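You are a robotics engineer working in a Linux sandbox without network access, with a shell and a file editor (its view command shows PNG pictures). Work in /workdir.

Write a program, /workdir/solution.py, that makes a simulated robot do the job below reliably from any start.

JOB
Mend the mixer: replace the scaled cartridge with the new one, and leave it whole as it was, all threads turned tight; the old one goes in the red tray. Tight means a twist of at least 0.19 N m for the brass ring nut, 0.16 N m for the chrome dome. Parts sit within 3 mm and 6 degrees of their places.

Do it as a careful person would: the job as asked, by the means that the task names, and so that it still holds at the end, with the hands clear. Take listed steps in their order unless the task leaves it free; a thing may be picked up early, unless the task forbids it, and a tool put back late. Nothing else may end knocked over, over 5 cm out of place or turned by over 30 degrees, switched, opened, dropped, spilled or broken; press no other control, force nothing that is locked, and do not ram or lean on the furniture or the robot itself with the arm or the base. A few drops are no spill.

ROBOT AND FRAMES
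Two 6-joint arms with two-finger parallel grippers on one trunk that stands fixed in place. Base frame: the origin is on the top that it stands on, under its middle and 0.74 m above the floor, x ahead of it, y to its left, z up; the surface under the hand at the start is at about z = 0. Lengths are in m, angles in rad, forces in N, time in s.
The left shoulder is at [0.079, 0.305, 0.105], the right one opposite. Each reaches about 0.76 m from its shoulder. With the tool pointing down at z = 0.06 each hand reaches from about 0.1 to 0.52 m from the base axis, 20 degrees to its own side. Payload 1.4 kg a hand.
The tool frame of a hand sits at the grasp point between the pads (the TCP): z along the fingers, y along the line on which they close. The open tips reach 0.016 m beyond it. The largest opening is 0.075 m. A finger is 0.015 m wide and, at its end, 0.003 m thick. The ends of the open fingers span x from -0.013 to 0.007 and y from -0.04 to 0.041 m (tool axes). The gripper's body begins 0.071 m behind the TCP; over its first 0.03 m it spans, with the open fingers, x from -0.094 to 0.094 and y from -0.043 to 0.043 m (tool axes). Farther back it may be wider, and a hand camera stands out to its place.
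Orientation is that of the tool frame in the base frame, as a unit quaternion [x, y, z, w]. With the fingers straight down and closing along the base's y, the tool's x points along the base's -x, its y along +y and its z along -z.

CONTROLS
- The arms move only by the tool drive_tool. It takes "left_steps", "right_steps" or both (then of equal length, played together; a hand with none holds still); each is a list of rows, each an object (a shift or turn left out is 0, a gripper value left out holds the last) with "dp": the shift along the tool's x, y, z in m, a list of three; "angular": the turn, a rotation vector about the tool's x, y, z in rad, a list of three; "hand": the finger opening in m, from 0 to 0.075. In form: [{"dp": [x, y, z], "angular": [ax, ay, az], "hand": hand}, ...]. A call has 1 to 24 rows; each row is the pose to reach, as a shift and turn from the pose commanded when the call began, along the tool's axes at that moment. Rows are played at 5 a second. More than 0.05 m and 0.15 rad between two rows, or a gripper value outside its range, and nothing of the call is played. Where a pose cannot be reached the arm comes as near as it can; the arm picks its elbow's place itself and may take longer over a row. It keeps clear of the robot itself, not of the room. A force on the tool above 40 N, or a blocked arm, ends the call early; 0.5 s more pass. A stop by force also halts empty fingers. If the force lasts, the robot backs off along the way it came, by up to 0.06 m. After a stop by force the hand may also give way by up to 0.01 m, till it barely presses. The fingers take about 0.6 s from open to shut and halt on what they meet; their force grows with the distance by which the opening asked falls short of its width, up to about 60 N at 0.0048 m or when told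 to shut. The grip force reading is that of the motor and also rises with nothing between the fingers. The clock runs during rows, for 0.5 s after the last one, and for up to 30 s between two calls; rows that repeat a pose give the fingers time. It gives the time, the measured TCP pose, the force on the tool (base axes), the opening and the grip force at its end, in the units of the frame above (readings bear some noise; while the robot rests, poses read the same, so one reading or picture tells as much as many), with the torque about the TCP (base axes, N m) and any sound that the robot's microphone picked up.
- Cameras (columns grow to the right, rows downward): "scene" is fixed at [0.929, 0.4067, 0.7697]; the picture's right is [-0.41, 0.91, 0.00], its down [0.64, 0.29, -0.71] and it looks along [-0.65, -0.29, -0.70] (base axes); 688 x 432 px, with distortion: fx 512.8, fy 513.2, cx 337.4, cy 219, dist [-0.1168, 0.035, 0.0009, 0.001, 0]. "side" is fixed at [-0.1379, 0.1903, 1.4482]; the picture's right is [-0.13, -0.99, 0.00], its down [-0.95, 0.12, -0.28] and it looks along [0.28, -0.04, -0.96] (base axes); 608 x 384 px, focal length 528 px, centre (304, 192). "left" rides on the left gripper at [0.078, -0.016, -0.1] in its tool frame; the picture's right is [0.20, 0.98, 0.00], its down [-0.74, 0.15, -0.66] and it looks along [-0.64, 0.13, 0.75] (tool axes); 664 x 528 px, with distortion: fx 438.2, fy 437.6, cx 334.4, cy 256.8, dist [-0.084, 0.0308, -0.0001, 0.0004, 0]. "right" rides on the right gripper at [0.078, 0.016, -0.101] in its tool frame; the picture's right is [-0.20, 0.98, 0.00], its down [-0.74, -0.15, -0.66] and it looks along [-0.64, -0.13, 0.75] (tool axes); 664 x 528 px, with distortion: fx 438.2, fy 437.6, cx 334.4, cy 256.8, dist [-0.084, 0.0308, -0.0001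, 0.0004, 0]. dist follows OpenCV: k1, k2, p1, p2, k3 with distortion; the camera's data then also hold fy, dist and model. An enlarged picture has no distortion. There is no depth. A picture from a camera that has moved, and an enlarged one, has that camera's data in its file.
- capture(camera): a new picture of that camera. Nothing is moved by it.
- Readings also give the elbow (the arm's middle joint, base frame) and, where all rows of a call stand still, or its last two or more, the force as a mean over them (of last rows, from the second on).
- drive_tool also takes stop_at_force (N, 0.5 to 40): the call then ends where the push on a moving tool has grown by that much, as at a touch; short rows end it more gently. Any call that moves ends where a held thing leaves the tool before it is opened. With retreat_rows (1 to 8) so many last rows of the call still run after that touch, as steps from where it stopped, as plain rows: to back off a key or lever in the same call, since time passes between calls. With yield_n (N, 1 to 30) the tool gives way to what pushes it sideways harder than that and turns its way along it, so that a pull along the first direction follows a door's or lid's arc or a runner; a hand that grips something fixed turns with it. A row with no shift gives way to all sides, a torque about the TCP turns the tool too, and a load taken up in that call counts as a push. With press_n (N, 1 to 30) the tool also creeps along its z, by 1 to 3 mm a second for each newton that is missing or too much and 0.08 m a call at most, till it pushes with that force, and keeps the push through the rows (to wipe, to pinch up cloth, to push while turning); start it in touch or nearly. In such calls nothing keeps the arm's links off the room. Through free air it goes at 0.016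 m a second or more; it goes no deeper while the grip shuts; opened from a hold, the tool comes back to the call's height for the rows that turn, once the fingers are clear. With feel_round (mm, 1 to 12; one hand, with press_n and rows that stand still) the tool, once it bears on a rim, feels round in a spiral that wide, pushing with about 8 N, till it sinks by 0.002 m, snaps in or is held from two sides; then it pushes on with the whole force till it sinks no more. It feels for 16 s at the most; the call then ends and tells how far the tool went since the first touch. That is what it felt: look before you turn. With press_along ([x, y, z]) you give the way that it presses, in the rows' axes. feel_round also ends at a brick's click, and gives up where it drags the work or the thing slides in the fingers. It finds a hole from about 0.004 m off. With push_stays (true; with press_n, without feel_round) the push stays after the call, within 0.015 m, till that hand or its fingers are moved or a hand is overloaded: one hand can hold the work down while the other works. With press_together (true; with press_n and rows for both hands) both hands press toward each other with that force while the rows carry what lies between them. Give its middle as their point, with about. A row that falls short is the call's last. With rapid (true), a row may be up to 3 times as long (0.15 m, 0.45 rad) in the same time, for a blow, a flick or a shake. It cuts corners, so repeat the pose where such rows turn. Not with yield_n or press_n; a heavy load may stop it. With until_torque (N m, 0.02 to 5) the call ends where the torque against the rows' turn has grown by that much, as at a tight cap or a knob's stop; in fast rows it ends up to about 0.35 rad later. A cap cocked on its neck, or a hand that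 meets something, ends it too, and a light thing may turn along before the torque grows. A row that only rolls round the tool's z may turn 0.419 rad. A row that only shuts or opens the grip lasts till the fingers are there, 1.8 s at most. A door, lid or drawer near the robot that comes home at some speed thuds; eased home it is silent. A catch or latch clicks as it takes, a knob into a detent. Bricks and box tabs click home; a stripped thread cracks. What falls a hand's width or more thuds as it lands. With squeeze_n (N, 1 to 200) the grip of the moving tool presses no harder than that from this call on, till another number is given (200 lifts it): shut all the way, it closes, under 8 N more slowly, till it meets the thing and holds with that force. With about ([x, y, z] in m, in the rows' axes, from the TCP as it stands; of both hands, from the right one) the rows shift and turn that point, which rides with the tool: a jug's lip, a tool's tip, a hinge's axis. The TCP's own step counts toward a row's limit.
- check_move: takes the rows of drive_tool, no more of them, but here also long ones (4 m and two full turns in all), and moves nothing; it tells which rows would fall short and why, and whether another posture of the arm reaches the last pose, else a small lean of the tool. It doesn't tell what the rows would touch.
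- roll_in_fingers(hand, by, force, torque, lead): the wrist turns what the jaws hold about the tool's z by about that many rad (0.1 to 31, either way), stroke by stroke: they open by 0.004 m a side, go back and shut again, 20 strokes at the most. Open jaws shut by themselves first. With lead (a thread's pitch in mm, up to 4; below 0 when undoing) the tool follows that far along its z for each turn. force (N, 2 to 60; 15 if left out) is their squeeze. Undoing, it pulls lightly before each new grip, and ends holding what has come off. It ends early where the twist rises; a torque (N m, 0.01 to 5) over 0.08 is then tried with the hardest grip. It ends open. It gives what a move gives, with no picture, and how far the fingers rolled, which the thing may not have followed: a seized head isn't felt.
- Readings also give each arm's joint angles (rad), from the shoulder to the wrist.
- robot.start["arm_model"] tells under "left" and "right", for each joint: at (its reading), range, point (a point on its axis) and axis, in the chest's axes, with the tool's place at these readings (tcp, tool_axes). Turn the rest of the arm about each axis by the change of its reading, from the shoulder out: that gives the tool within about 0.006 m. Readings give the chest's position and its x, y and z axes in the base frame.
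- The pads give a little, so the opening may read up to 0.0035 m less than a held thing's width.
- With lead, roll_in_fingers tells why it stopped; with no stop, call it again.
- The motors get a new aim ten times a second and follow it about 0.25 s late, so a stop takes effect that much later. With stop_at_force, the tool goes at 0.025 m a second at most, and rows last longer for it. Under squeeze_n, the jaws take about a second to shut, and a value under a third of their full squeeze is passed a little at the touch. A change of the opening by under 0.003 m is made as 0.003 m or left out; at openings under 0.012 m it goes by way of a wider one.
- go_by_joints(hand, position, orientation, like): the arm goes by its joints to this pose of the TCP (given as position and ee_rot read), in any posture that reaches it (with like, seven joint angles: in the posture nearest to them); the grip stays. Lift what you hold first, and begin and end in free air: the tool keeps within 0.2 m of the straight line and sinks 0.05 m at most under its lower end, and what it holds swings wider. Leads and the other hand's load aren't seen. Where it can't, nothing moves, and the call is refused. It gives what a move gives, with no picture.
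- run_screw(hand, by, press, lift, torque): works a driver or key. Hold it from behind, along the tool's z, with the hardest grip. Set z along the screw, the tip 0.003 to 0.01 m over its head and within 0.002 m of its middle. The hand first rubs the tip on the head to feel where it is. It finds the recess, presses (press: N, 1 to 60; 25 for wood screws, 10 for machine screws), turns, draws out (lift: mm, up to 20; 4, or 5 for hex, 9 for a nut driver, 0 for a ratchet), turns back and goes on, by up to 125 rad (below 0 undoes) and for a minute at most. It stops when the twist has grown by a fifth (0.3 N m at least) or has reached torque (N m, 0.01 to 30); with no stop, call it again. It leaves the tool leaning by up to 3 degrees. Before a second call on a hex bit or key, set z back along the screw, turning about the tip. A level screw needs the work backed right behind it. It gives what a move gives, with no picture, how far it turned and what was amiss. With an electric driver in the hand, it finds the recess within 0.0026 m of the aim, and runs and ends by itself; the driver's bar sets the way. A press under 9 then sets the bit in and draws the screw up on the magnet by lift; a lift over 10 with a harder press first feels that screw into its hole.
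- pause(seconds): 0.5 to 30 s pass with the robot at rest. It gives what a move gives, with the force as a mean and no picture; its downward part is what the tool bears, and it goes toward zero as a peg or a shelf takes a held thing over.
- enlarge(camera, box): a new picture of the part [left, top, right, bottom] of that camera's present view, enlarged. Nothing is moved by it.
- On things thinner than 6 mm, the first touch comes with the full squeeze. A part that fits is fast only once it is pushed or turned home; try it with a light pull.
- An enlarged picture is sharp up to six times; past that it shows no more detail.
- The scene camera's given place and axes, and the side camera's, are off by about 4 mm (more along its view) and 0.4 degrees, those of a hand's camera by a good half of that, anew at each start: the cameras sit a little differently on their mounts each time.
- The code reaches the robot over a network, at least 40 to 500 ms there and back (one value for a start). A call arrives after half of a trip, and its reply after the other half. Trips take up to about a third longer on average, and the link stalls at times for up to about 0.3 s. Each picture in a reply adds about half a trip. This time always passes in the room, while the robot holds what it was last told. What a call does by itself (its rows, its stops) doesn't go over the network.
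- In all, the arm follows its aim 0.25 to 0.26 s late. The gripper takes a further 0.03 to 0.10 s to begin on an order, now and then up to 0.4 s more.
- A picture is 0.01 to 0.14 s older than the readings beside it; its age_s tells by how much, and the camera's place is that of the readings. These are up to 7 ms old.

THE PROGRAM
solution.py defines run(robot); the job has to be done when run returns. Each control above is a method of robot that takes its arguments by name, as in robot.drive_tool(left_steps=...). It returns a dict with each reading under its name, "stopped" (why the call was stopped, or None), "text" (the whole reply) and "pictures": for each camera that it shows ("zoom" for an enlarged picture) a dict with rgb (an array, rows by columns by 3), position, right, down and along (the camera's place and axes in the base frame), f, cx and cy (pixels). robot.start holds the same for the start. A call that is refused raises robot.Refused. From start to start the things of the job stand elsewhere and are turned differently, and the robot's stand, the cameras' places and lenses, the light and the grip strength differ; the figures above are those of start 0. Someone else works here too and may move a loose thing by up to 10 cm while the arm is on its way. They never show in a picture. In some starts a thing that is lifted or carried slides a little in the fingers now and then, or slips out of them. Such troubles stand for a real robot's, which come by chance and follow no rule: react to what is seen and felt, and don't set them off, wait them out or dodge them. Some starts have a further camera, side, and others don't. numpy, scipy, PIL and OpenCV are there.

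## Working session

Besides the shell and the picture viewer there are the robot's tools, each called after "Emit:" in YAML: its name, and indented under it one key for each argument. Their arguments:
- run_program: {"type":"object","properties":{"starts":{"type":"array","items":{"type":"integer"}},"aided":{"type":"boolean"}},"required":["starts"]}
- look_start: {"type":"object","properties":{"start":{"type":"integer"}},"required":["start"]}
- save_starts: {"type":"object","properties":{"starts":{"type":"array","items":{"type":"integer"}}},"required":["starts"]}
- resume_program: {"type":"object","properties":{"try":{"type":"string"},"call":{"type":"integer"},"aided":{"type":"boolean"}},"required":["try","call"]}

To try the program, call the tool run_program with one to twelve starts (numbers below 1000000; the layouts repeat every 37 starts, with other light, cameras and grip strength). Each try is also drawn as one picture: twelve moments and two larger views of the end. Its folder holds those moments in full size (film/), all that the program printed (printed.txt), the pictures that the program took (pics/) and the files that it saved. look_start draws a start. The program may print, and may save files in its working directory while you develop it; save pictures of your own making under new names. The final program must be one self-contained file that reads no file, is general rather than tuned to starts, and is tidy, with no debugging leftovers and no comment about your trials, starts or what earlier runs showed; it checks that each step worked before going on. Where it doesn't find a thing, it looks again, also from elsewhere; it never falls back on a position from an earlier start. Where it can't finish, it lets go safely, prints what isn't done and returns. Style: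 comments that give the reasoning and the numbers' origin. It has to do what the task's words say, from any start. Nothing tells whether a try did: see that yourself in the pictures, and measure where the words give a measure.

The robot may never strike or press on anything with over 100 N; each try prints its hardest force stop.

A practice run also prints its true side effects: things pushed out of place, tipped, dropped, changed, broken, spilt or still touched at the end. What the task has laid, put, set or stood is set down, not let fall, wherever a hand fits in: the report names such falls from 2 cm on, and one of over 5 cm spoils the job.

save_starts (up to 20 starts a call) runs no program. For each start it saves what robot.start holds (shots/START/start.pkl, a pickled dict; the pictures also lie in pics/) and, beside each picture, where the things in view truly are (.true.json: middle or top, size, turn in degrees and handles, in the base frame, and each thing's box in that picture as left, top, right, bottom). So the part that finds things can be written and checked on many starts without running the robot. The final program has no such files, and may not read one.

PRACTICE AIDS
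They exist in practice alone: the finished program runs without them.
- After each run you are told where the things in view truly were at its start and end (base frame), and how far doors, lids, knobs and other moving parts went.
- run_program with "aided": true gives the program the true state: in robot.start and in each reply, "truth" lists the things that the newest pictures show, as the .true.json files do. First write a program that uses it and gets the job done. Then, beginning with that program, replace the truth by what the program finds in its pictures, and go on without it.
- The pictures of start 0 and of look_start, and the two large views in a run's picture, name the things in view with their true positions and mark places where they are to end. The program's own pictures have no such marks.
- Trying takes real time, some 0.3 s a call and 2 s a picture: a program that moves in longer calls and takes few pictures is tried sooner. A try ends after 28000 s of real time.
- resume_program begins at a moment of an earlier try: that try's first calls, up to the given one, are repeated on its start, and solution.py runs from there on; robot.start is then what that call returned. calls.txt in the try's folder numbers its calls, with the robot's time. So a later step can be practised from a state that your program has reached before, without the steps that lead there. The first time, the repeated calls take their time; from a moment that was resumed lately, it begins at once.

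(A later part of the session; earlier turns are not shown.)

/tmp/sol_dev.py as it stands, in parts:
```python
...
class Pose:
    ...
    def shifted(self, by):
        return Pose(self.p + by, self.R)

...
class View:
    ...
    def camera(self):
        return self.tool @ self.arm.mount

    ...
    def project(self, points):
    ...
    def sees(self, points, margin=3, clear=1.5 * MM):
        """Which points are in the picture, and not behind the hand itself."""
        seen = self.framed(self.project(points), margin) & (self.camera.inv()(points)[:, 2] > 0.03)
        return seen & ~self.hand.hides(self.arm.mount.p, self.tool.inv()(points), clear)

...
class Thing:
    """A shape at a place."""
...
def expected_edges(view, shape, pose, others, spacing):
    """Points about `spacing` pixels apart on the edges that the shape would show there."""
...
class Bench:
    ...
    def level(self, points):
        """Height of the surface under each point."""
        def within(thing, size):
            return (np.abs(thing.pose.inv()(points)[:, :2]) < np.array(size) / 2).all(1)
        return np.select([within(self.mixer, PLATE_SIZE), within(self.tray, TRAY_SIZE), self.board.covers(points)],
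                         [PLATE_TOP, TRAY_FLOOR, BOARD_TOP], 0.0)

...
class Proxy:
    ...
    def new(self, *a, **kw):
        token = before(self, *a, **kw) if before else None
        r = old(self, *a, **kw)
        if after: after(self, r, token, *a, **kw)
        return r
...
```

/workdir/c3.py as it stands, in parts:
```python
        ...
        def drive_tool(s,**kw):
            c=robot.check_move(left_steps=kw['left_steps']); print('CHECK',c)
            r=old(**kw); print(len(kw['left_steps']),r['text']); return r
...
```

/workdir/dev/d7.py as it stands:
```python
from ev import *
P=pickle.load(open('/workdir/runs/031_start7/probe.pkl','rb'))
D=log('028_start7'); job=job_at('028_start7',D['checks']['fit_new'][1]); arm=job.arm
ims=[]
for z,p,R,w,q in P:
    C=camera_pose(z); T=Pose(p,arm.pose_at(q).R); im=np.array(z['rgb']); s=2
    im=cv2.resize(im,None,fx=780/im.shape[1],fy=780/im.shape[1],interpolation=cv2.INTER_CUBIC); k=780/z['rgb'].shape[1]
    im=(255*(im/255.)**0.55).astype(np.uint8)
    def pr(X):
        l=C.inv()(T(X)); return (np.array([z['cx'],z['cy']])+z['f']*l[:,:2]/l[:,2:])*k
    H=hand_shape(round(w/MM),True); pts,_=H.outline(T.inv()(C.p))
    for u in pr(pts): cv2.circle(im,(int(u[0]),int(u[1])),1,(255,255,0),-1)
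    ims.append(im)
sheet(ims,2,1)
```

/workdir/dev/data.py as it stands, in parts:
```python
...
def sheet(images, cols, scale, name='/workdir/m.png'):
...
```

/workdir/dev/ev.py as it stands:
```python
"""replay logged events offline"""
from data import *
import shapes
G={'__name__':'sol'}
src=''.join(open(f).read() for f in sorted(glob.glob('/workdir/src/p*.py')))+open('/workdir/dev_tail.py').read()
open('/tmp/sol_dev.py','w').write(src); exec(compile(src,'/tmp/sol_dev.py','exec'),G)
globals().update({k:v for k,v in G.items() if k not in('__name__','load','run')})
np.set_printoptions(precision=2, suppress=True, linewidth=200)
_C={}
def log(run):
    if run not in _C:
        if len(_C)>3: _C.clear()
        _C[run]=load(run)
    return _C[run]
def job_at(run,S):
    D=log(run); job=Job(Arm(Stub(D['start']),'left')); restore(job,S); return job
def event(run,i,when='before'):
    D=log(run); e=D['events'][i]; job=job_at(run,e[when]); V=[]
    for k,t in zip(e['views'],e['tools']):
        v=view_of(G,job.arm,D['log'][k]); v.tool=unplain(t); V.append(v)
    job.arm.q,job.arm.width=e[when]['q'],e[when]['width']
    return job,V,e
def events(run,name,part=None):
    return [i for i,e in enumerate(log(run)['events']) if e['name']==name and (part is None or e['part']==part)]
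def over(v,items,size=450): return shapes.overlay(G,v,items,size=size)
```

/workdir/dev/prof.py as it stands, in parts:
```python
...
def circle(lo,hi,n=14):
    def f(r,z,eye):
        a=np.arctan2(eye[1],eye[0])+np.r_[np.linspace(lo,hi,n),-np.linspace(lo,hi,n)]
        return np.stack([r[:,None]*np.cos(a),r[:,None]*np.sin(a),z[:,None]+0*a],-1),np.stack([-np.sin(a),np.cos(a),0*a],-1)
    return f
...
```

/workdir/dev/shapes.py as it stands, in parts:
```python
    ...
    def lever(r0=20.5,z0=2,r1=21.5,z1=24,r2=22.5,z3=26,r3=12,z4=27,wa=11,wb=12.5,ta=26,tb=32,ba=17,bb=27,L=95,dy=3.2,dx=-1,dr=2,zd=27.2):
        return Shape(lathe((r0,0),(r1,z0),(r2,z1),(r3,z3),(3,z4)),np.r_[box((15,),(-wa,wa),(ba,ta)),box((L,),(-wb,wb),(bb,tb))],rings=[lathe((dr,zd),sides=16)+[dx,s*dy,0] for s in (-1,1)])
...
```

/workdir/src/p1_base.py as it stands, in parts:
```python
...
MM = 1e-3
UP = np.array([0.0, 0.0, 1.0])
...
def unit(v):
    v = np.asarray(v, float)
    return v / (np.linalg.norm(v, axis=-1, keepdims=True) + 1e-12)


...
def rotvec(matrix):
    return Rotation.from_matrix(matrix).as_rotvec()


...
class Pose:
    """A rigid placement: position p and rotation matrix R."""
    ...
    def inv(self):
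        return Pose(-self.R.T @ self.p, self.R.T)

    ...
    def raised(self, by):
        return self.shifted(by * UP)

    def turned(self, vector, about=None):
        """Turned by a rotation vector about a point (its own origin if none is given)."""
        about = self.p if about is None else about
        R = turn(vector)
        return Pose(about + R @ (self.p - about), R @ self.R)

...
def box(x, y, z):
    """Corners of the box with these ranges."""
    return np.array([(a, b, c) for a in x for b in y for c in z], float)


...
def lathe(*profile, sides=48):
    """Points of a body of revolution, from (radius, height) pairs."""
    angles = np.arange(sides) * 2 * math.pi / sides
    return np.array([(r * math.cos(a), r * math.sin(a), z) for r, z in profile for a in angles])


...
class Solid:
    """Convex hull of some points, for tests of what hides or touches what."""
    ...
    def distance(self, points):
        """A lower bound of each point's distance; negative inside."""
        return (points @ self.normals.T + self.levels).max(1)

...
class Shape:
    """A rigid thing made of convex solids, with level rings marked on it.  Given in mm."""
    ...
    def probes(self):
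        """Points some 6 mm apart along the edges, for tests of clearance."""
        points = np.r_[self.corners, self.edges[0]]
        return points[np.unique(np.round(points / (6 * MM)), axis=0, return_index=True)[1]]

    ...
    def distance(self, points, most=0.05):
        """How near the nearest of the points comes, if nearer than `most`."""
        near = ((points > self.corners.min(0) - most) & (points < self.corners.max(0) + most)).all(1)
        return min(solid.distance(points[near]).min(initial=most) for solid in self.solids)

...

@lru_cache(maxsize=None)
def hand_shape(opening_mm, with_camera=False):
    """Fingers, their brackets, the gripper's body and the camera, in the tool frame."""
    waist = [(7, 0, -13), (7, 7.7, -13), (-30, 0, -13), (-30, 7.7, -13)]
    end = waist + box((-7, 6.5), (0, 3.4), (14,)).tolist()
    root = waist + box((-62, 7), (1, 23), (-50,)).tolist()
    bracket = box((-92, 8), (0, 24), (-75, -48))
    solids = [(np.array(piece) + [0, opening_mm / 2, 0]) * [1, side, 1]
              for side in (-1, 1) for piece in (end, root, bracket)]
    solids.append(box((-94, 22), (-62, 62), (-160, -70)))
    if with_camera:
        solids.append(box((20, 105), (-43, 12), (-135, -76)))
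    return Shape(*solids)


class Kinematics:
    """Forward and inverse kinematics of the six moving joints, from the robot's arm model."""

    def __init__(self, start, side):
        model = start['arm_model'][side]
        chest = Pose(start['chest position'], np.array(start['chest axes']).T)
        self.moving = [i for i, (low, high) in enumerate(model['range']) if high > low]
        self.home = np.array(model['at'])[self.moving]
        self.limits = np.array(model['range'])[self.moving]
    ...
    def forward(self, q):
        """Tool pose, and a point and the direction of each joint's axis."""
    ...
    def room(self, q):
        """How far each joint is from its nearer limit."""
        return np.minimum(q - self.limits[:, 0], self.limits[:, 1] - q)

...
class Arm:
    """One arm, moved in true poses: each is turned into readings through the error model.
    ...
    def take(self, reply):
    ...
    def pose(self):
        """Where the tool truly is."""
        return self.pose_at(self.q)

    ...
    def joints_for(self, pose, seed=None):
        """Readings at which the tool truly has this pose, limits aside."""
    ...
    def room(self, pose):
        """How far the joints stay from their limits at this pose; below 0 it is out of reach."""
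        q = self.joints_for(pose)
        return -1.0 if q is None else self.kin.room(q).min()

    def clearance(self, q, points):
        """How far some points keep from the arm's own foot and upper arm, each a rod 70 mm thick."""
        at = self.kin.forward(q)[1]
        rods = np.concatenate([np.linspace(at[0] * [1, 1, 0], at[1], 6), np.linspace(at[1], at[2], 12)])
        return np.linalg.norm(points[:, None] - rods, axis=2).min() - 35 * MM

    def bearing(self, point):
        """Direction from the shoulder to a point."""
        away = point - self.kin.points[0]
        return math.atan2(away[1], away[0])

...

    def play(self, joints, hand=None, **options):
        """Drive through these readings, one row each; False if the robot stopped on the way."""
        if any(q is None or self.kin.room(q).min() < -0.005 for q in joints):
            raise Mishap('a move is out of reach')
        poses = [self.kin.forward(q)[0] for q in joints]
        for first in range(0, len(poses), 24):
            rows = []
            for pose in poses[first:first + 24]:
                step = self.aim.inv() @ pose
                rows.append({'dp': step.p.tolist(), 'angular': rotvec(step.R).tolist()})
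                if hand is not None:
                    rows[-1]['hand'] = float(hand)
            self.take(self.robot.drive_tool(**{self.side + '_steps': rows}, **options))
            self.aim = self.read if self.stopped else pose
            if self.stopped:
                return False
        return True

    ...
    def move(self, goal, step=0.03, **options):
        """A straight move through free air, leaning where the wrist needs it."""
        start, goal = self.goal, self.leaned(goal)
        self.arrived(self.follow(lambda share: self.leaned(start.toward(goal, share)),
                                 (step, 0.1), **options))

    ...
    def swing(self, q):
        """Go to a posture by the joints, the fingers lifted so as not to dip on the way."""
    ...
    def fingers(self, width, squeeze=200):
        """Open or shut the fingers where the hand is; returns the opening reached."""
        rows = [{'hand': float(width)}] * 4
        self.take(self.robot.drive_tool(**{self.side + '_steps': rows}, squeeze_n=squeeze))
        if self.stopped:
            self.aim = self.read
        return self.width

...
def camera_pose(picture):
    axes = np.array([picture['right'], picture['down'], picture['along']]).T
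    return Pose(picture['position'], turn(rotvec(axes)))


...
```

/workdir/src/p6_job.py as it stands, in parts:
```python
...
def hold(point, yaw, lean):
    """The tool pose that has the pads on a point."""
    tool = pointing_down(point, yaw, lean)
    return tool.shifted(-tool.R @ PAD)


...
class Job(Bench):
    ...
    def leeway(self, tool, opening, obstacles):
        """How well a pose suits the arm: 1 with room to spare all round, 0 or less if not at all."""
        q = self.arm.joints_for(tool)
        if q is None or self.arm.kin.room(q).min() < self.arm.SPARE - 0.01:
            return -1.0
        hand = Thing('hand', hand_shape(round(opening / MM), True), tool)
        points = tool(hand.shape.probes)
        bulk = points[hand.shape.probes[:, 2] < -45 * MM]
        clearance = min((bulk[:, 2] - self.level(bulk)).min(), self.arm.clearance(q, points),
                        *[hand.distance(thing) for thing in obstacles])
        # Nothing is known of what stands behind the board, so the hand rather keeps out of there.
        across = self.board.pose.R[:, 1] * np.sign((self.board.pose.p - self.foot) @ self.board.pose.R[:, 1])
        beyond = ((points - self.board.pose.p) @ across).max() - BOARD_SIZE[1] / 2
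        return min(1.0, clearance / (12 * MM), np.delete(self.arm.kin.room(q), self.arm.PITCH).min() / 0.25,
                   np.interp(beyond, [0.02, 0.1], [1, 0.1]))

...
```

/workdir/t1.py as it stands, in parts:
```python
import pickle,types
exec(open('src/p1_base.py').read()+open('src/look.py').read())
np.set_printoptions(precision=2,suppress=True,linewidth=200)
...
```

```bash
cd /workdir; python - <<'E'
import re
s=open('src/p1_base.py').read()
a=s.index('@lru_cache(maxsize=None)\ndef hand_shape'); b=s.index('class Kinematics')
s=s[:a]+'''@lru_cache(maxsize=None)
def hand_shape(opening_mm, with_camera=False):
    """Fingers, their brackets, the gripper's plate and motor, and the camera on its stalk.

    In mm and tool axes, as traced in enlarged side views of the hand.
    """
    waist = [(7, 0, -13), (7, 7.7, -13), (-30, 0, -13), (-30, 7.7, -13)]
    end = waist + box((-7, 6.5), (0, 3.4), (14,)).tolist()
    root = waist + box((-62, 7), (1, 23), (-50,)).tolist()
    bracket = box((-92, 8), (0, 24), (-72, -48))
    solids = [(np.array(piece) + [0, opening_mm / 2, 0]) * [1, side, 1]
              for side in (-1, 1) for piece in (end, root, bracket)]
    solids += [box((-94, 14), (-45, 45), (-84, -66)), box((-92, -12), (-32, 32), (-160, -84))]
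    if with_camera:
        solids.append(np.r_[box((-12,), (-3, 3), (-113, -107)), box((74, 98), (-29, -5), (-122, -98))])
    return Shape(*solids)


# The arm's foot is a post on a plate, about its first joint; the controller sees their hull.
FOOT = Solid(np.r_[box((-36, 36), (-100, 100), (0, 5)), lathe((33, 62), sides=16)] * MM)


'''+s[b:]
a=s.index('    def clearance(self'); b=s.index('    def bearing(')
s=s[:a]+'''    def clearance(self, q, tool, hand):
        """How far the hand keeps from the arm's own foot, shoulder and upper arm (70 mm thick).

        The calibration leaves the foot's place open, but the TCP reads within a few mm of it.
        """
        read, at, _ = self.kin.forward(q)
        points = Pose(read.p, tool.R)(hand.probes)
        rods = np.r_[np.linspace(at[0], at[1], 4), np.linspace(at[1], at[2], 14)]
        return min(np.linalg.norm(points[:, None] - rods, axis=2).min() - 35 * MM,
                   FOOT.distance(points - at[0] * [1, 1, 0]).min() + 5 * MM)

    def allows(self, *poses):
        """Whether the controller would take the tool from where it is through these poses."""
        rows = [self.row(self.kin.forward(self.joints_for(pose))[0]) for pose in poses]
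        return 'fall short' not in self.robot.check_move(**{self.side + '_steps': rows})['text']

'''+s[b:]
old=s[s.index("            rows = []\n            for pose in poses[first:first + 24]:"):s.index("            self.take(self.robot.drive_tool(**{self.side + '_steps': rows}, **options))")]
s=s.replace(old,"            rows = [self.row(pose) for pose in poses[first:first + 24]]\n")
s=s.replace("self.aim = self.read if self.stopped else pose\n","self.aim = self.read if self.stopped else poses[first:first + 24][-1]\n")
s=s.replace("    def play(self, joints, hand=None, **options):",'''    def row(self, read):
        """The row that takes the tool to a pose, given as it would read."""
        step = self.aim.inv() @ read
        return {'dp': step.p.tolist(), 'angular': rotvec(step.R).tolist()}

    def play(self, joints, **options):''')
s=s.replace("FOOT = Solid(","FOOT_HULL = Solid(").replace("FOOT.distance","FOOT_HULL.distance")
open('src/p1_base.py','w').write(s)
s=open('src/p6_job.py').read()
s=s.replace("self.arm.clearance(q, points)","self.arm.clearance(q, tool, hand.shape)")
open('src/p6_job.py','w').write(s)
E
grep -n "hand=" src/*.py; cd dev; cat > d8.py <<'E'
from ev import *
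import itertools
for run in ('028_start3','028_start18'):
    D=log(run); job=job_at(run,D['checks']['fit_new'][1]); arm=job.arm; p=job.new
    yaw=math.atan2(-p.pose.R[1,2],-p.pose.R[0,2]); out=[]
    for zz,w in ((10,35),(20,35),(28,35),(46,24),(51,24),(65,12.7)):
      for side,lean,roll in itertools.product((-0.6,-0.3,0,0.15,0.3,0.45,0.6),(-0.6,-0.45,-0.3,-0.15,0,0.15,0.3),(-0.2,0,0.2)):
        T=hold(p.pose(zz*MM*UP),yaw+side,lean).turned(roll*p.pose.R[:,2],p.pose(zz*MM*UP)); q=arm.joints_for(T)
        if q is None or arm.kin.room(q).min()<0.08: continue
        op=round(w/math.cos(side)+15*abs(math.tan(side))+12); H=Thing('h',hand_shape(op,True),T)
        own=arm.clearance(q,T,H.shape)
        if own<0.003: continue
        obst=min(Thing('h',H.shape,T.raised(h)).distance(job.mixer) for h in (0,0.02,0.04))
        up=min(arm.clearance(arm.joints_for(T.raised(h)),T.raised(h),H.shape) for h in (0.02,0.04))
        pts=T(H.shape.probes); b=pts[H.shape.probes[:,2]<-0.03]
        out.append((min(own-0.008,up-0.008,obst,(b[:,2]-job.level(b)).min())*1e3,zz,side,lean,roll,own*1e3,up*1e3,obst*1e3,pts[:,2].min()*1e3))
    out=np.array(sorted(out)[::-1]); print(run); print(out[:12]); print(out[np.abs(out[:,2])<0.2][:6])
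E
time python d8.py
```

```text
028_start3
[[ 9.54 28.   -0.3   0.3  -0.2  19.36 23.33  9.54  5.34]
 [ 8.91 20.   -0.3   0.3  -0.2  17.44 20.53  8.91  5.34]
 [ 8.39 46.   -0.3   0.15 -0.2  16.39 18.32  8.65  7.83]
 [ 6.81 10.   -0.3   0.3  -0.2  14.81 16.99  9.66  5.33]
 [ 6.29 10.    0.    0.3   0.   18.1  21.82  6.29 10.59]
 [ 5.96 46.    0.45 -0.45  0.   17.52 13.96  8.85  9.81]
 [ 5.6  51.   -0.3   0.    0.   15.56 16.68  5.6  12.26]
 [ 4.98 51.    0.    0.   -0.2  12.98 14.16  5.48  8.13]
 [ 4.72 10.    0.15  0.3   0.   15.11 18.74  4.72 10.59]
 [ 4.7  20.    0.6  -0.15  0.2  18.   12.7   5.21  4.85]
 [ 4.66 28.    0.    0.3  -0.2  12.66 15.03  6.29  6.05]
 [ 4.59 28.    0.45 -0.15  0.2  15.46 13.54  4.59  5.71]]
[[ 6.29 10.    0.    0.3   0.   18.1  21.82  6.29 10.59]
 [ 4.98 51.    0.    0.   -0.2  12.98 14.16  5.48  8.13]
 [ 4.72 10.    0.15  0.3   0.   15.11 18.74  4.72 10.59]
 [ 4.66 28.    0.    0.3  -0.2  12.66 15.03  6.29  6.05]
 [ 4.22 10.    0.    0.3   0.2  12.22 15.31  9.74  6.04]
 [ 3.71 20.    0.    0.3  -0.2  18.47 21.35  3.71  6.04]]
028_start18
[[13.37 10.    0.6  -0.3   0.   24.04 21.37 14.87 10.55]
 [13.16 10.    0.6  -0.3   0.2  24.31 24.37 17.43  4.27]
 [12.79 10.    0.45 -0.15  0.   20.79 22.35 13.57 11.37]
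 [12.72 20.    0.3  -0.3   0.   20.72 22.62 13.1  10.55]
 [12.46 10.    0.45 -0.3   0.   31.43 29.57 12.46 10.55]
 [11.76 20.    0.45 -0.3   0.   21.67 19.76 15.17 10.55]
 [10.85 20.    0.3  -0.15  0.   18.85 20.47 11.71 11.37]
 [10.48 10.    0.3  -0.3   0.   23.87 25.47 10.48 10.55]
 [10.28 10.    0.3  -0.15  0.   23.26 25.93 10.28 11.37]
 [10.11 28.    0.3  -0.3   0.   18.11 19.16 15.07 10.55]
 [ 9.26 10.    0.3   0.    0.   17.26 18.6  10.12 12.35]
 [ 9.17 10.    0.6  -0.15  0.2  18.06 17.17 22.32  4.95]]
[[ 5.15 10.    0.15 -0.45  0.   14.6  15.37  5.15  9.91]
 [ 4.19 10.    0.15 -0.3   0.   12.19 13.83  5.21 10.55]
 [ 2.54 10.    0.15 -0.15  0.   10.54 12.4   5.86 11.37]
 [ 2.33 20.    0.15 -0.45  0.   10.33 11.41  6.19  9.9 ]
 [ 2.11 46.    0.15 -0.45 -0.2  21.5  10.11  4.89  5.68]
 [ 1.49 20.    0.15 -0.3   0.    9.49 11.06  7.65 10.55]]
real	0m8.874s
user	0m8.742s
sys	0m0.103s
```

```bash
cd /workdir; cat src/p1_base.py > solution.py; cat >> solution.py <<'E'

import pickle, re
def run(robot):
    arm = Arm(robot, 'left'); out = []
    pic = robot.start['pictures']['scene']; C = camera_pose(pic); print(C.p, C.R)
    arm.move(arm.pose.raised(0.02)); arm.move(arm.pose.raised(0.12))
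    rng = np.random.default_rng(0)
    Q = arm.kin.home + rng.uniform(-1, 1, (40000, 6)) * [0.8, 0.9, 0.9, 2.4, 0.5, 0.6]
    Q = [q for q in Q if arm.kin.room(q).min() > 0.12]
    TT = [arm.kin.forward(q)[0] for q in Q]
    keep = [(q, T) for q, T in zip(Q, TT) if 0.4 < T.p[2] < 0.55 and 0.25 < T.p[0] < 0.6 and 0.2 < T.p[1] < 0.55 and abs(C.inv()(T.p)[0] / C.inv()(T.p)[2]) < 0.35 and abs(C.inv()(T.p)[1] / C.inv()(T.p)[2]) < 0.2]
    print(len(keep))
    for axis, w in (((0, 0, 1), 0.05), (unit((-0.5, 0, 1)), 0.05), (unit((0, 0.5, 1)), 0.05), (unit((-0.5, 0.5, 1)), 0.05)):
        q, T = max(keep, key=lambda e: unit(C.p - e[1]([0, 0, -0.06])) @ (e[1].R @ axis))
        arm.swing(q); arm.fingers(w)
        m = C.inv()(arm.read([-0.03, 0, -0.04])); c = np.array([pic['cx'], pic['cy']]) + pic['f'] * m[:2] / m[2]; h = pic['f'] * 0.09 / m[2]
        z = robot.enlarge(camera='scene', box=[int(max(0, c[0] - h * 1.3)), int(max(0, c[1] - h)), int(min(687, c[0] + h * 1.3)), int(min(431, c[1] + h))])['pictures']['zoom']
        print(axis, unit(C.p - T.p) @ T.R, arm.width)
        out.append((z, arm.read.p, arm.read.R, arm.width, arm.q))
    pickle.dump(out, open('probe.pkl', 'wb'))
E
```

```text
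(no output)
```

Emit:
run_program:
  starts: [0]

```text
start 0: the program ran to its end; ended at 22 s after 14 calls; force stops 0; side effects: none; picture: runs/032_start0/film.png
truly, at the start (base frame, m): new cartridge middle [0.232, 0.484, 0.047], turned 71.0 degrees; chrome dome middle [0.382, 0.247, 0.126], turned 161.0 degrees; tap lever middle [0.348, 0.259, 0.152], turned 161.0 degrees; scrap top [0.36, 0.445, 0.014], turned -90.0 degrees; red tray middle [0.36, 0.445, 0.023], turned -90.0 degrees; basin mixer middle [0.365, 0.253, 0.064], turned 161.0 degrees; tap board middle [0.32, 0.22, 0.005], turned -90.0 degrees; basin mixer leaflet middle [0.581, -0.092, 0.133], turned -88.0 degrees; yellow t-shirt middle [0.49, 0.632, 0.022], its own corners (two of the hem, then the upper outer ends) [[0.513, 0.581, 0.003], [0.484, 0.636, 0.002], [0.552, 0.664, 0.001], [0.375, 0.588, 0.002]], the middle of its top edge [0.455, 0.677, 0.002], 22% lying open; iron middle [0.741, -0.52, 0.196], turned -90.0 degrees
truly, at the end (base frame, m): new cartridge middle [0.232, 0.484, 0.047], turned 71.0 degrees; chrome dome middle [0.382, 0.247, 0.126], turned 161.0 degrees; tap lever middle [0.348, 0.259, 0.152], turned 161.0 degrees; scrap top [0.36, 0.445, 0.014], turned -90.0 degrees; basin mixer leaflet middle [0.581, -0.092, 0.133], turned -88.0 degrees; basin mixer middle [0.365, 0.253, 0.064], turned 161.0 degrees; iron middle [0.741, -0.52, 0.196], turned -90.0 degrees; tap board middle [0.32, 0.22, 0.005], turned -90.0 degrees
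[0.929  0.4067 0.7697] [[-4.11981760e-01  6.40581451e-01 -6.48017309e-01]
 [ 9.11192092e-01  2.89615582e-01 -2.93004754e-01]
 [-1.75000328e-05 -7.11180862e-01 -7.03009090e-01]]
191
(0, 0, 1) [-0.00406124 -0.09336989  0.99562321] 0.0499
[-0.4472136   0.          0.89442719] [-0.50709599  0.03216095  0.86128934] 0.0499
[0.         0.4472136  0.89442719] [0.02075001 0.48767974 0.87277598] 0.0499
[-0.40824829  0.40824829  0.81649658] [-0.46109412  0.42383963  0.77958462] 0.0499
```

```bash
cd /workdir/dev; sed -e 's/031_start7/032_start0/; s/T=Pose(p,arm.pose_at(q).R)/T=Pose(p,R)/' d7.py > d7b.py; python d7b.py
```

```text
(no output)
```

View /workdir/m.png

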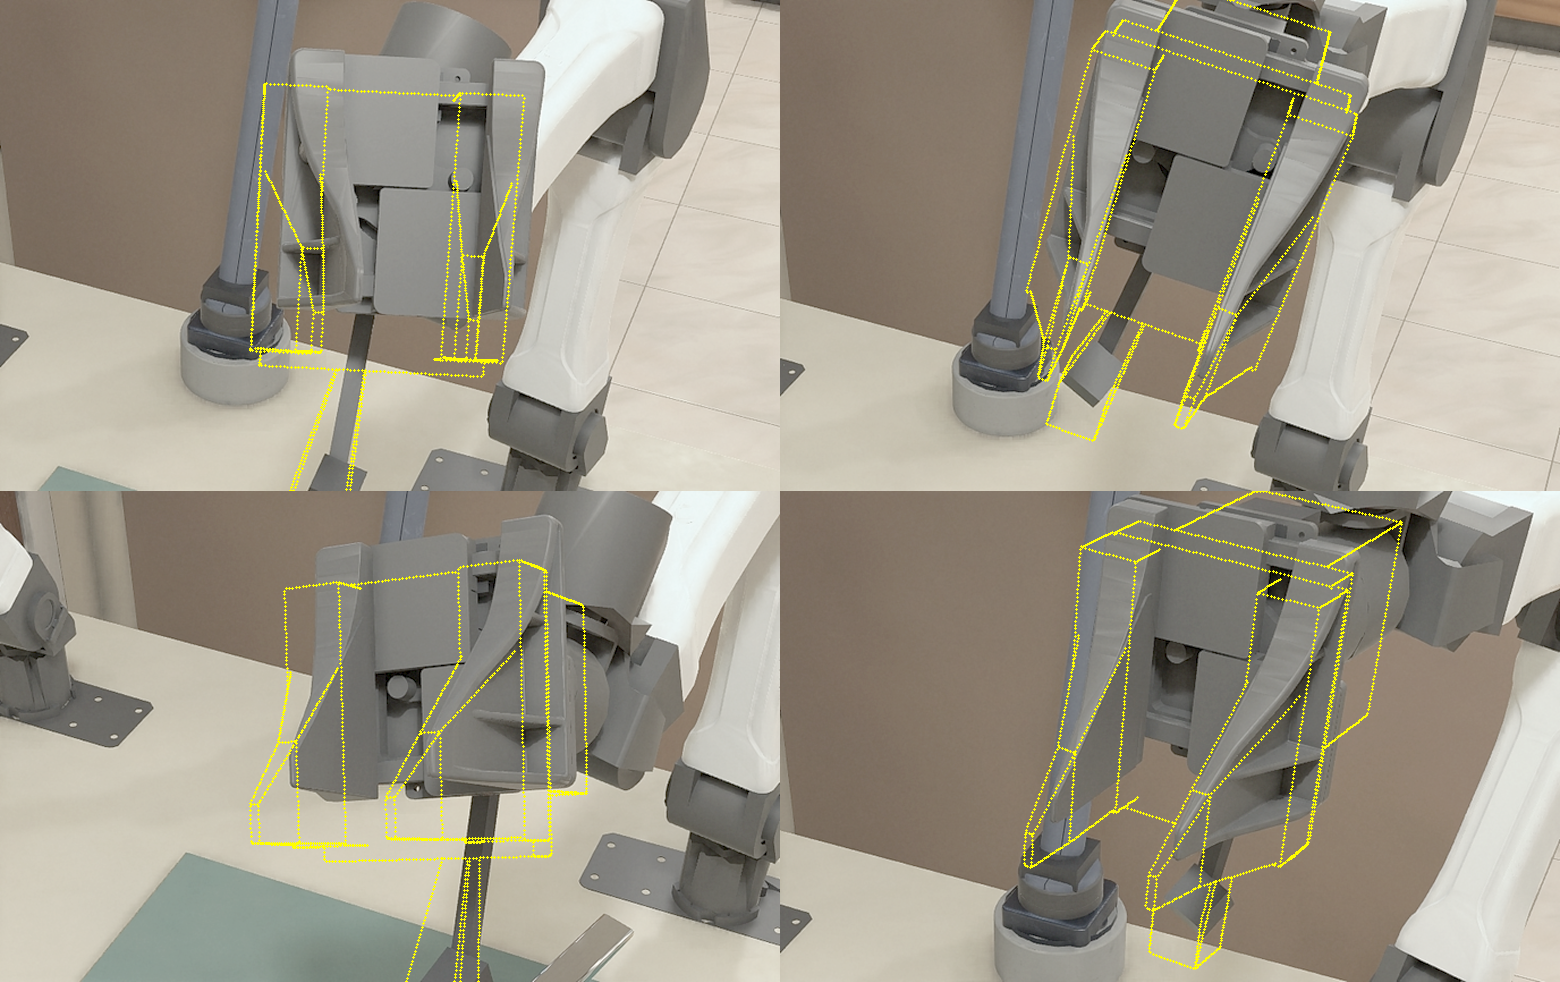

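```bash
cd /workdir/dev; cat > d8.py <<'E'
from ev import *
from scipy.optimize import differential_evolution
for run in ('028_start3','028_start18'):
    D=log(run); job=job_at(run,D['checks']['fit_new'][1]); arm=job.arm; p=job.new
    yaw=math.atan2(-p.pose.R[1,2],-p.pose.R[0,2]); out=[]
    def f(x,zr,w,full=False):
        zz,side,lean,roll=x
        T=hold(p.pose(zz*MM*UP),yaw+side,lean); T=T.shifted(-0.002*T.R[:,2]).turned(roll*p.pose.R[:,2],p.pose(zz*MM*UP)); q=arm.joints_for(T)
        if q is None or arm.kin.room(q).min()<0.08: return 100
        op=round(w/math.cos(side)+15*abs(math.tan(side))+12); H=Thing('h',hand_shape(op,True),T)
        own=[]
        for h in (0,0.03):
            q=arm.joints_for(T.raised(h)); own+=[arm.clearance(q,T,H.shape),arm.clearance(q,arm.kin.forward(q)[0],H.shape)]
        obst=min(Thing('h',H.shape,T.raised(h)).distance(job.mixer) for h in (0,0.03))
        pts=T(H.shape.probes); b=pts[H.shape.probes[:,2]<-0.03]
        r=np.array([min(own)-0.008,obst,(b[:,2]-job.level(b)).min(),3*pts[:,2].min()])*1e3
        return r if full else -r.min()
    print(run)
    for zr,w in (((8,28),35),((45,52),24)):
      for smax in (0.1,0.35,0.6):
        r=differential_evolution(f,[zr,(-smax,smax),(-0.7,0.7),(-0.4,0.4)],args=(zr,w),seed=0,maxiter=12,popsize=10,polish=False)
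        print(w,smax,r.x,f(r.x,zr,w,True))
E
time python d8.py
```

```text
028_start3
35 0.1 [14.02 -0.09  0.37 -0.34] [12.   10.1  40.96 10.36]
35 0.35 [12.82 -0.28  0.4  -0.3 ] [12.66 12.11 43.38 12.72]
35 0.6 [10.46 -0.25  0.38 -0.25] [12.78 11.94 45.41 16.27]
24 0.1 [47.35  0.02  0.08 -0.4 ] [ 9.37  9.34 41.85 17.3 ]
24 0.35 [46.85  0.24  0.14 -0.35] [ 6.75  6.26 44.27 16.32]
24 0.6 [48.41  0.01  0.09 -0.4 ] [ 8.7  10.04 41.85 17.3 ]
028_start18
35 0.1 [ 9.73  0.1  -0.49  0.01] [ 4.47  3.99  3.86 33.63]
35 0.35 [23.36  0.35 -0.36 -0.07] [13.26 12.39 16.42 31.39]
35 0.6 [10.44  0.55 -0.3   0.09] [17.47 18.83 26.7  28.33]
24 0.1 [46.09 -0.08 -0.07 -0.4 ] [ 2.06  3.34 36.84 16.83]
24 0.35 [45.47  0.16 -0.51 -0.2 ] [ 6.84  7.71  8.78 21.45]
24 0.6 [45.21  0.18 -0.53 -0.17] [ 7.1   9.08  8.54 23.64]
real	0m54.512s
user	0m53.130s
sys	0m0.086s
```

```bash
cd /workdir/dev; grep -h "measure_key\|measure new" ../runs/027_start12/notes.txt ../runs/028_start32/notes.txt | cut -c1-200; python - <<'E'
from ev import *
ims=[]
for run in ('027_start12','028_start32'):
    i=events(run,'measure_key')[-1]; job,V,e=event(run,i,'after')
    for v in V[:4]:
        c=v.project(job.new.pose(0.035*UP)[None])[0].astype(int); h=int(v.focal[0]*0.045/np.linalg.norm(v.camera.p-job.new.pose.p))
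        im=v.rgb[max(0,c[1]-h):c[1]+h,max(0,c[0]-h):c[0]+h]; ims.append(cv2.resize(im,(380,380)))
    i=events(run,'measure_held','new')[-1]; job,V,e=event(run,i,'after'); v=V[0]; ims.append(cv2.resize(v.rgb[60:330,200:470],(380,380)))
sheet(ims,4,1)
E
```

```text
[181]   e13 measure new v24 True [0.41] mine d=[-105.3  208.7   13.1] yaw=-180 tilt=0 | true new d=[-107.  207.   10.] yaw=177 tilt=0
[181]   e14 measure_key new v24 0.21 [] mine d=[-105.3  208.7   13.1] yaw=177 tilt=0 | true new d=[-107.  207.   10.] yaw=177 tilt=0
[185]   e15 measure new v25 True [0.5] mine d=[-104.3  207.6   13.7] yaw=177 tilt=0 | true new d=[-107.  207.   10.] yaw=177 tilt=0
[185]   e16 measure_key new v25 0.17 [] mine d=[-104.3  207.6   13.7] yaw=174 tilt=0 | true new d=[-107.  207.   10.] yaw=177 tilt=0
[190]   e17 measure new v26 True [0.56] mine d=[-105.5  207.9   14.2] yaw=174 tilt=0 | true new d=[-107.  207.   10.] yaw=177 tilt=0
[212]   e20 measure new v28 True [0.47] mine d=[-103.1  155.6   11.2] yaw=-75 tilt=0 | true new d=[-106.  153.   10.] yaw=-75 tilt=0
[178]   e13 measure new v24 True [0.45] mine d=[-99.4 102.9  13.7] yaw=177 tilt=0 | true new d=[-98. 103.  10.] yaw=149 tilt=0
[178]   e14 measure_key new v24 0.24 [] mine d=[-99.4 102.9  13.7] yaw=149 tilt=0 | true new d=[-98. 103.  10.] yaw=149 tilt=0
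[182]   e15 measure new v25 True [0.57] mine d=[-99.2 101.4  14.6] yaw=149 tilt=0 | true new d=[-98. 103.  10.] yaw=149 tilt=0
[182]   e16 measure_key new v25 0.03 [] mine d=[-99.2 101.4  14.6] yaw=146 tilt=0 | true new d=[-98. 103.  10.] yaw=149 tilt=0
[186]   e17 measure new v26 True [0.45] mine d=[-98.2 101.6  15. ] yaw=146 tilt=0 | true new d=[-98. 103.  10.] yaw=149 tilt=0
[186]   e18 measure_key new v26 0.02 [] mine d=[-98.2 101.6  15. ] yaw=-124 tilt=0 | true new d=[-98. 103.  10.] yaw=149 tilt=0
[191]   e19 measure new v27 True [0.5] mine d=[-99.  104.6  15. ] yaw=-124 tilt=0 | true new d=[-98. 103.  10.] yaw=149 tilt=0
[191]   e20 measure_key new v27 0.07 [] mine d=[-99.  104.6  15. ] yaw=152 tilt=0 | true new d=[-98. 103.  10.] yaw=149 tilt=0
[195]   e21 measure new v28 True [0.49] mine d=[-100.   102.7   15.2] yaw=152 tilt=0 | true new d=[-98. 103.  10.] yaw=149 tilt=0
[195]   e22 measure_key new v28 0.05 [] mine d=[-100.   102.7   15.2] yaw=146 tilt=0 | true new d=[-98. 103.  10.] yaw=149 tilt=0
[200]   e23 measure new v29 True [0.62] mine d=[-100.3  103.6   14.7] yaw=146 tilt=0 | true new d=[-98. 103.  10.] yaw=149 tilt=0
[224]   e26 measure new v31 True [0.6] mine d=[-101.8 -219.    10.8] yaw=29 tilt=0 | true new d=[-102. -218.   10.] yaw=30 tilt=0
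```

View /workdir/m.png

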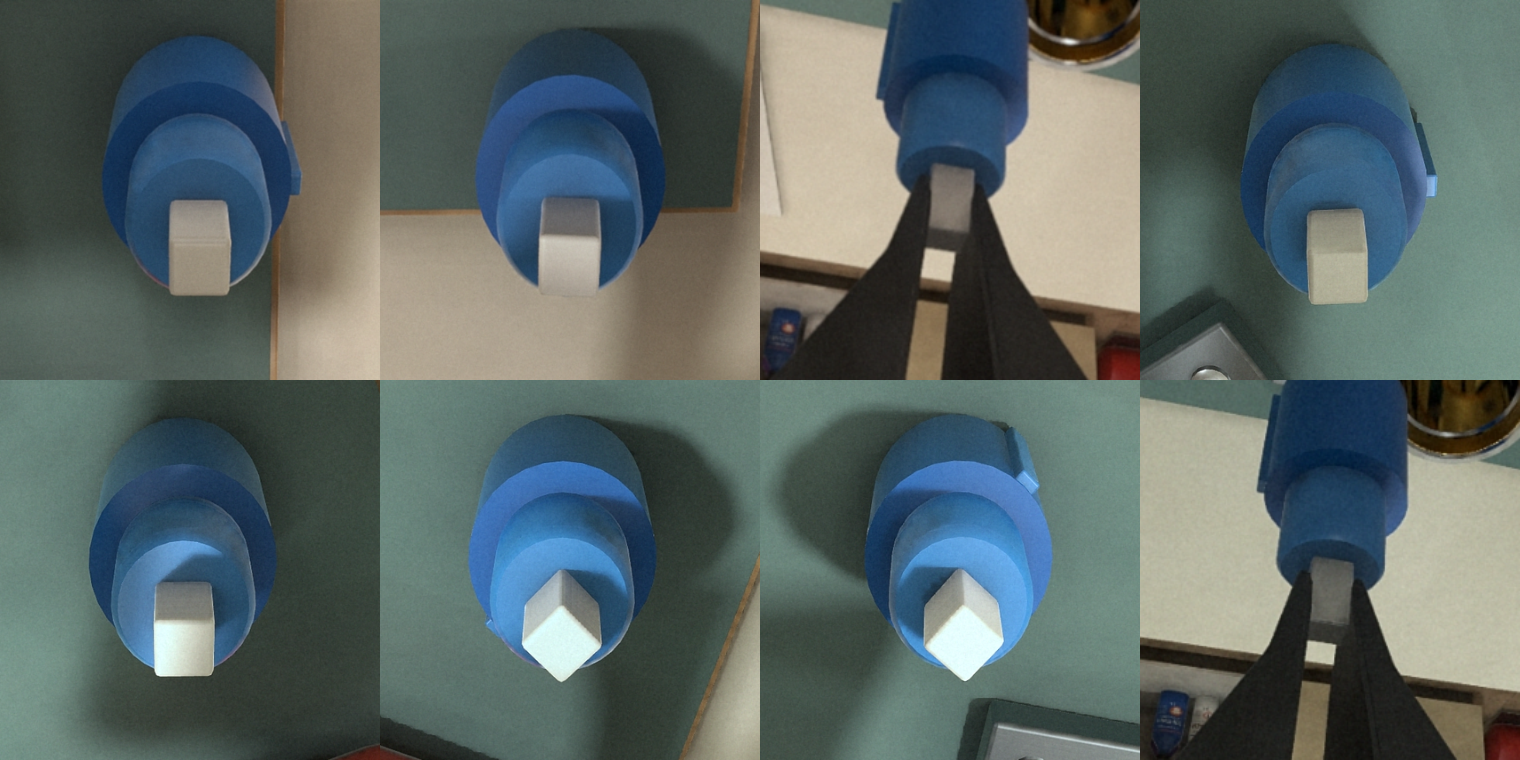

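```bash
cd /workdir; grep -A22 "== fit lever" runs/028_start32/notes.txt | cut -c1-240; grep -A12 "== fit lever" runs/027_start12/notes.txt | cut -c1-240; grep -A14 "== fit ring" runs/028_start32/notes.txt | cut -c1-240;  grep -A12 "== fit chrome" runs/028_start32/notes.txt | cut -c1-240
```

```text
[397] == fit lever t=733.7 cpu=35
[402]   e35 measure lever v37 True [0.82] mine d=[-106.  -131.4    9.9] yaw=-16 tilt=0 | true lever d=[-107.4 -127.9   10. ] yaw=-16 tilt=0
[406]   closed w=43.9 true lever d=[-107.2 -126.3   10. ] yaw=-15 tilt=0
[411]   e36 measure_held lever v38 True [0.67, 0.66] mine d=[  3.1  35.3 165.8] yaw=-0 tilt=2 | true lever d=[ -1.   35.6 166. ] yaw=1 tilt=0
[411]   e37 measure_mixer  v38 True [0.54] moved [ 1.7  0.3 -1.4] z=0.9
[421]   press from mine d=[  0.2   0.  154.1] yaw=0 tilt=0 | true lever d=[ -1.    2.3 154. ] yaw=2 tilt=2 -> short 12.2 lag 6.6 F=14.0 w=43.9 true lever d=[ -2.    2.3 148. ] yaw=2 tilt=1
[430]   press from mine d=[  0.1  -0.7 154.6] yaw=3 tilt=0 | true lever d=[ -2.1   1.1 154. ] yaw=5 tilt=2 -> short 10.6 lag 7.8 F=19.6 w=43.9 true lever d=[ -2.1   1.1 148. ] yaw=5 tilt=1
[438]   press from mine d=[ -0.2   0.4 154.4] yaw=-3 tilt=0 | true lever d=[ -2.    1.4 154. ] yaw=-1 tilt=2 -> short 11.8 lag 6.2 F=15.9 w=43.9 true lever d=[ -2.    1.4 148. ] yaw=-1 tilt=1
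[449]   press from mine d=[  1.7  -0.3 154.9] yaw=-0 tilt=0 | true lever d=[ -0.    2.3 155. ] yaw=2 tilt=2 -> short 1.5 lag 1.5 F=3.6 w=43.9 true lever d=[  1.    0.3 137. ] yaw=2 tilt=1
[454]    ! heard: snap
[454]   press from mine d=[  2.5  -1.  136.9] yaw=-0 tilt=0 | true lever d=[  1.    0.3 137. ] yaw=2 tilt=1 -> short 8.7 lag 6.8 F=19.4 w=43.9 true lever d=[ -0.    0.3 135. ] yaw=2 tilt=0
[461]   e38 measure_mixer  v39 True [0.61] moved [-0.7 -2.4 -1.2] z=-0.2
[387] == fit lever t=None cpu=67
[391]   e32 measure lever v37 True [0.78] mine d=[-107.7 -129.5   10.3] yaw=-15 tilt=0 | true lever d=[-107.1 -129.7   10. ] yaw=-14 tilt=0
[394]   closed w=44.0 true lever d=[-107.9 -129.1   10. ] yaw=-13 tilt=0
[399]   e33 measure_held lever v38 True [0.61, 0.54] mine d=[  2.9  34.8 163.3] yaw=-1 tilt=3 | true lever d=[ -1.   34.6 163. ] yaw=1 tilt=0
[399]   e34 measure_mixer  v38 True [0.5] moved [0.9 0.4 0.5] z=0.6
[411]   press from mine d=[  0.1   0.2 154.4] yaw=-0 tilt=0 | true lever d=[ -2.    0.3 154. ] yaw=2 tilt=3 -> short 2.3 lag 2.3 F=2.8 w=44.0 true lever d=[ -0.    0.3 138. ] yaw=2 tilt=2
[414]   press from mine d=[  2.9   0.2 137.2] yaw=-0 tilt=1 | true lever d=[ -0.    0.3 138. ] yaw=2 tilt=2 -> short 6.9 lag 6.9 F=14.1 w=44.0 true lever d=[ -0.    0.3 135. ] yaw=2 tilt=0
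[421]   e35 measure_mixer  v39 True [0.58] moved [-0.5 -0.4  0.4] z=1.0
[263] == fit ring nut t=474.9 cpu=32
[267]   e29 measure nut v33 True [0.56] mine d=[ 72.1 126.4  10. ] yaw=14 tilt=0 | true nut d=[ 71. 126.  10.] yaw=27 tilt=0
[271]   closed w=35.0 true nut d=[ 71. 127.  10.] yaw=27 tilt=0
[276]   e30 measure_held nut v34 True [0.42, 0.47] mine d=[  1.3 -34.8 162.8] yaw=-5 tilt=1 | true nut d=[  0. -35. 162.] yaw=8 tilt=0
[276]   e31 measure_mixer  v34 True [0.58] moved [-0.5  0.2  2. ] z=1.0
[291]   press from mine d=[ -0.5   0.3 138.7] yaw=-5 tilt=0 | true nut d=[ -2.   0. 138.] yaw=8 tilt=1 -> short 0.8 lag 0.8 F=1.4 w=35.0 true nut d=[  0.   0. 117.] yaw=8 tilt=0
[296]   closed w=35.6 true nut d=[  0.   0. 117.] yaw=9 tilt=0
[301]   closed w=35.3 true nut d=[  0.   0. 116.] yaw=-172 tilt=0
[306]   closed w=35.6 true nut d=[  0.   0. 115.] yaw=8 tilt=0
[311]   closed w=35.6 true nut d=[  0.   0. 115.] yaw=-172 tilt=0
[316]   closed w=35.6 true nut d=[  0.   0. 114.] yaw=8 tilt=0
[321]   closed w=35.6 true nut d=[  0.   0. 113.] yaw=-174 tilt=0
[326]   closed w=35.3 true nut d=[  0.   0. 112.] yaw=9 tilt=0
[327]    ! stopped in row 3 (left hand): the torque grew by the amount asked; the commanded pose is now the measured one
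[331]   closed w=35.6 true nut d=[  0.   0. 112.] yaw=2 tilt=0
[344] == fit chrome dome t=633.6 cpu=34
[349]   e32 measure dome v35 True [0.56] mine d=[ -14.1 -132.7   10.6] yaw=-76 tilt=0 | true dome d=[ -13. -130.   10.] yaw=112 tilt=0
[352]   closed w=45.5 true dome d=[ -14. -131.   10.] yaw=111 tilt=0
[357]   e33 measure_held dome v36 True [0.62, 0.26] mine d=[ 10.4 -12.2 167.2] yaw=-65 tilt=2 | true dome d=[ 11. -13. 164.] yaw=122 tilt=0
[357]   e34 measure_mixer  v36 True [0.57] moved [-1.2  0.6  1.4] z=2.3
[369]   press from mine d=[  0.3  -0.1 136.5] yaw=-65 tilt=0 | true dome d=[  0.   1. 133.] yaw=122 tilt=1 -> short 2.3 lag 2.3 F=9.4 w=45.5 true dome d=[  0.   0. 120.] yaw=122 tilt=0
[374]   closed w=45.9 true dome d=[  0.   0. 120.] yaw=123 tilt=0
[379]   closed w=45.9 true dome d=[  0.   0. 120.] yaw=-60 tilt=0
[384]   closed w=45.9 true dome d=[  0.   0. 119.] yaw=117 tilt=0
[385]    ! stopped in row 23 (left hand): the torque grew by the amount asked; the commanded pose is now the measured one
[389]   closed w=45.5 true dome d=[  0.   0. 118.] yaw=-53 tilt=0
[395]   twist 0.60 true dome d=[  0.   0. 118.] yaw=-58 tilt=0
[397] == fit lever t=733.7 cpu=35
```

```bash
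cd /workdir/dev; python - <<'E'
from ev import *
ims=[]
for run in ('027_start12','028_start32'):
    i=events(run,'measure_held','lever')[-1]
    for when in ('before','after'):
        job,V,e=event(run,i,when); v=V[0]; pose=v.tool@job.grip.inv()
        im=cv2.resize(v.rgb,None,fx=2,fy=2,interpolation=cv2.INTER_CUBIC)
        pts,_=expected_edges(v,job.lever.shape,pose,[],4)
        for p in v.project(pts): cv2.circle(im,tuple(int(x) for x in p*2+0.5),1,(255,255,0),-1)
        ims.append(im[60:1056,300:1000]); print(run,when,job.grip.p*1e3,np.degrees(rotvec(job.grip.R@np.diag([1,-1,-1.]))))
sheet(ims,4,0.6)
E
```

```text
027_start12 before [ 1.8   0.44 22.15] [ 0.22 20.05 -0.04]
027_start12 after [ 3.31  0.36 23.52] [ 0.12 17.25  0.53]
028_start32 before [ 2.8  -0.32 22.39] [ 0.02 19.72 -0.01]
028_start32 after [ 3.77 -0.06 22.82] [-0.02 17.39  0.23]
```

View /workdir/m.png

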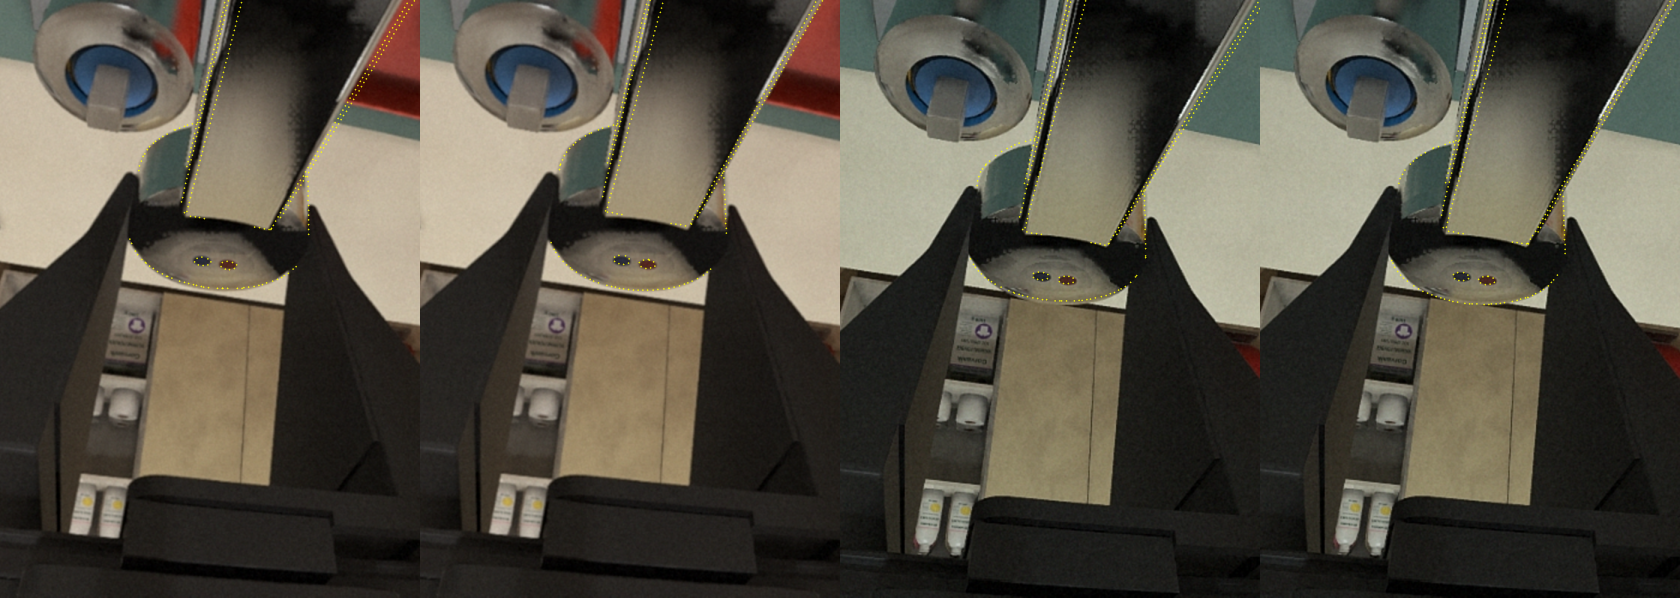

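```bash
cd /workdir/dev; python - <<'E'
from ev import *
ims=[]
def crop(v,shape,pose,others=[]):
    k=4; pts,_=expected_edges(v,shape,pose,others,5); px=v.project(pts)
    lo=np.maximum(px.min(0)-15,0).astype(int); hi=np.minimum(px.max(0)+15,v.size).astype(int)
    k=520/max(hi-lo)
    im=cv2.resize(v.rgb[lo[1]:hi[1],lo[0]:hi[0]],None,fx=k,fy=k,interpolation=cv2.INTER_CUBIC)
    for p in px: cv2.circle(im,tuple(int(x) for x in (p-lo+0.5)*k),1,(255,255,0),-1)
    return im
for run in ('027_start12','028_start32'):
    i=events(run,'measure','lever')[-1]; job,V,e=event(run,i,'after'); ims.append(crop(V[0],job.lever.shape,job.lever.pose))
    i=events(run,'measure_mixer')[0]; job,V,e=event(run,i,'after'); ims.append(crop(V[0],job.lever.shape,job.lever.pose))
    job,V,e=event(run,0,'after'); v=min(V[4:],key=lambda v:-abs((v.camera.p-job.lever.pose.p)[1])*v.sees(job.lever.pose(job.lever.shape.corners)).all()); ims.append(crop(v,job.lever.shape,job.lever.pose))
sheet(ims,3,1)
E
```

```text
(no output)
```

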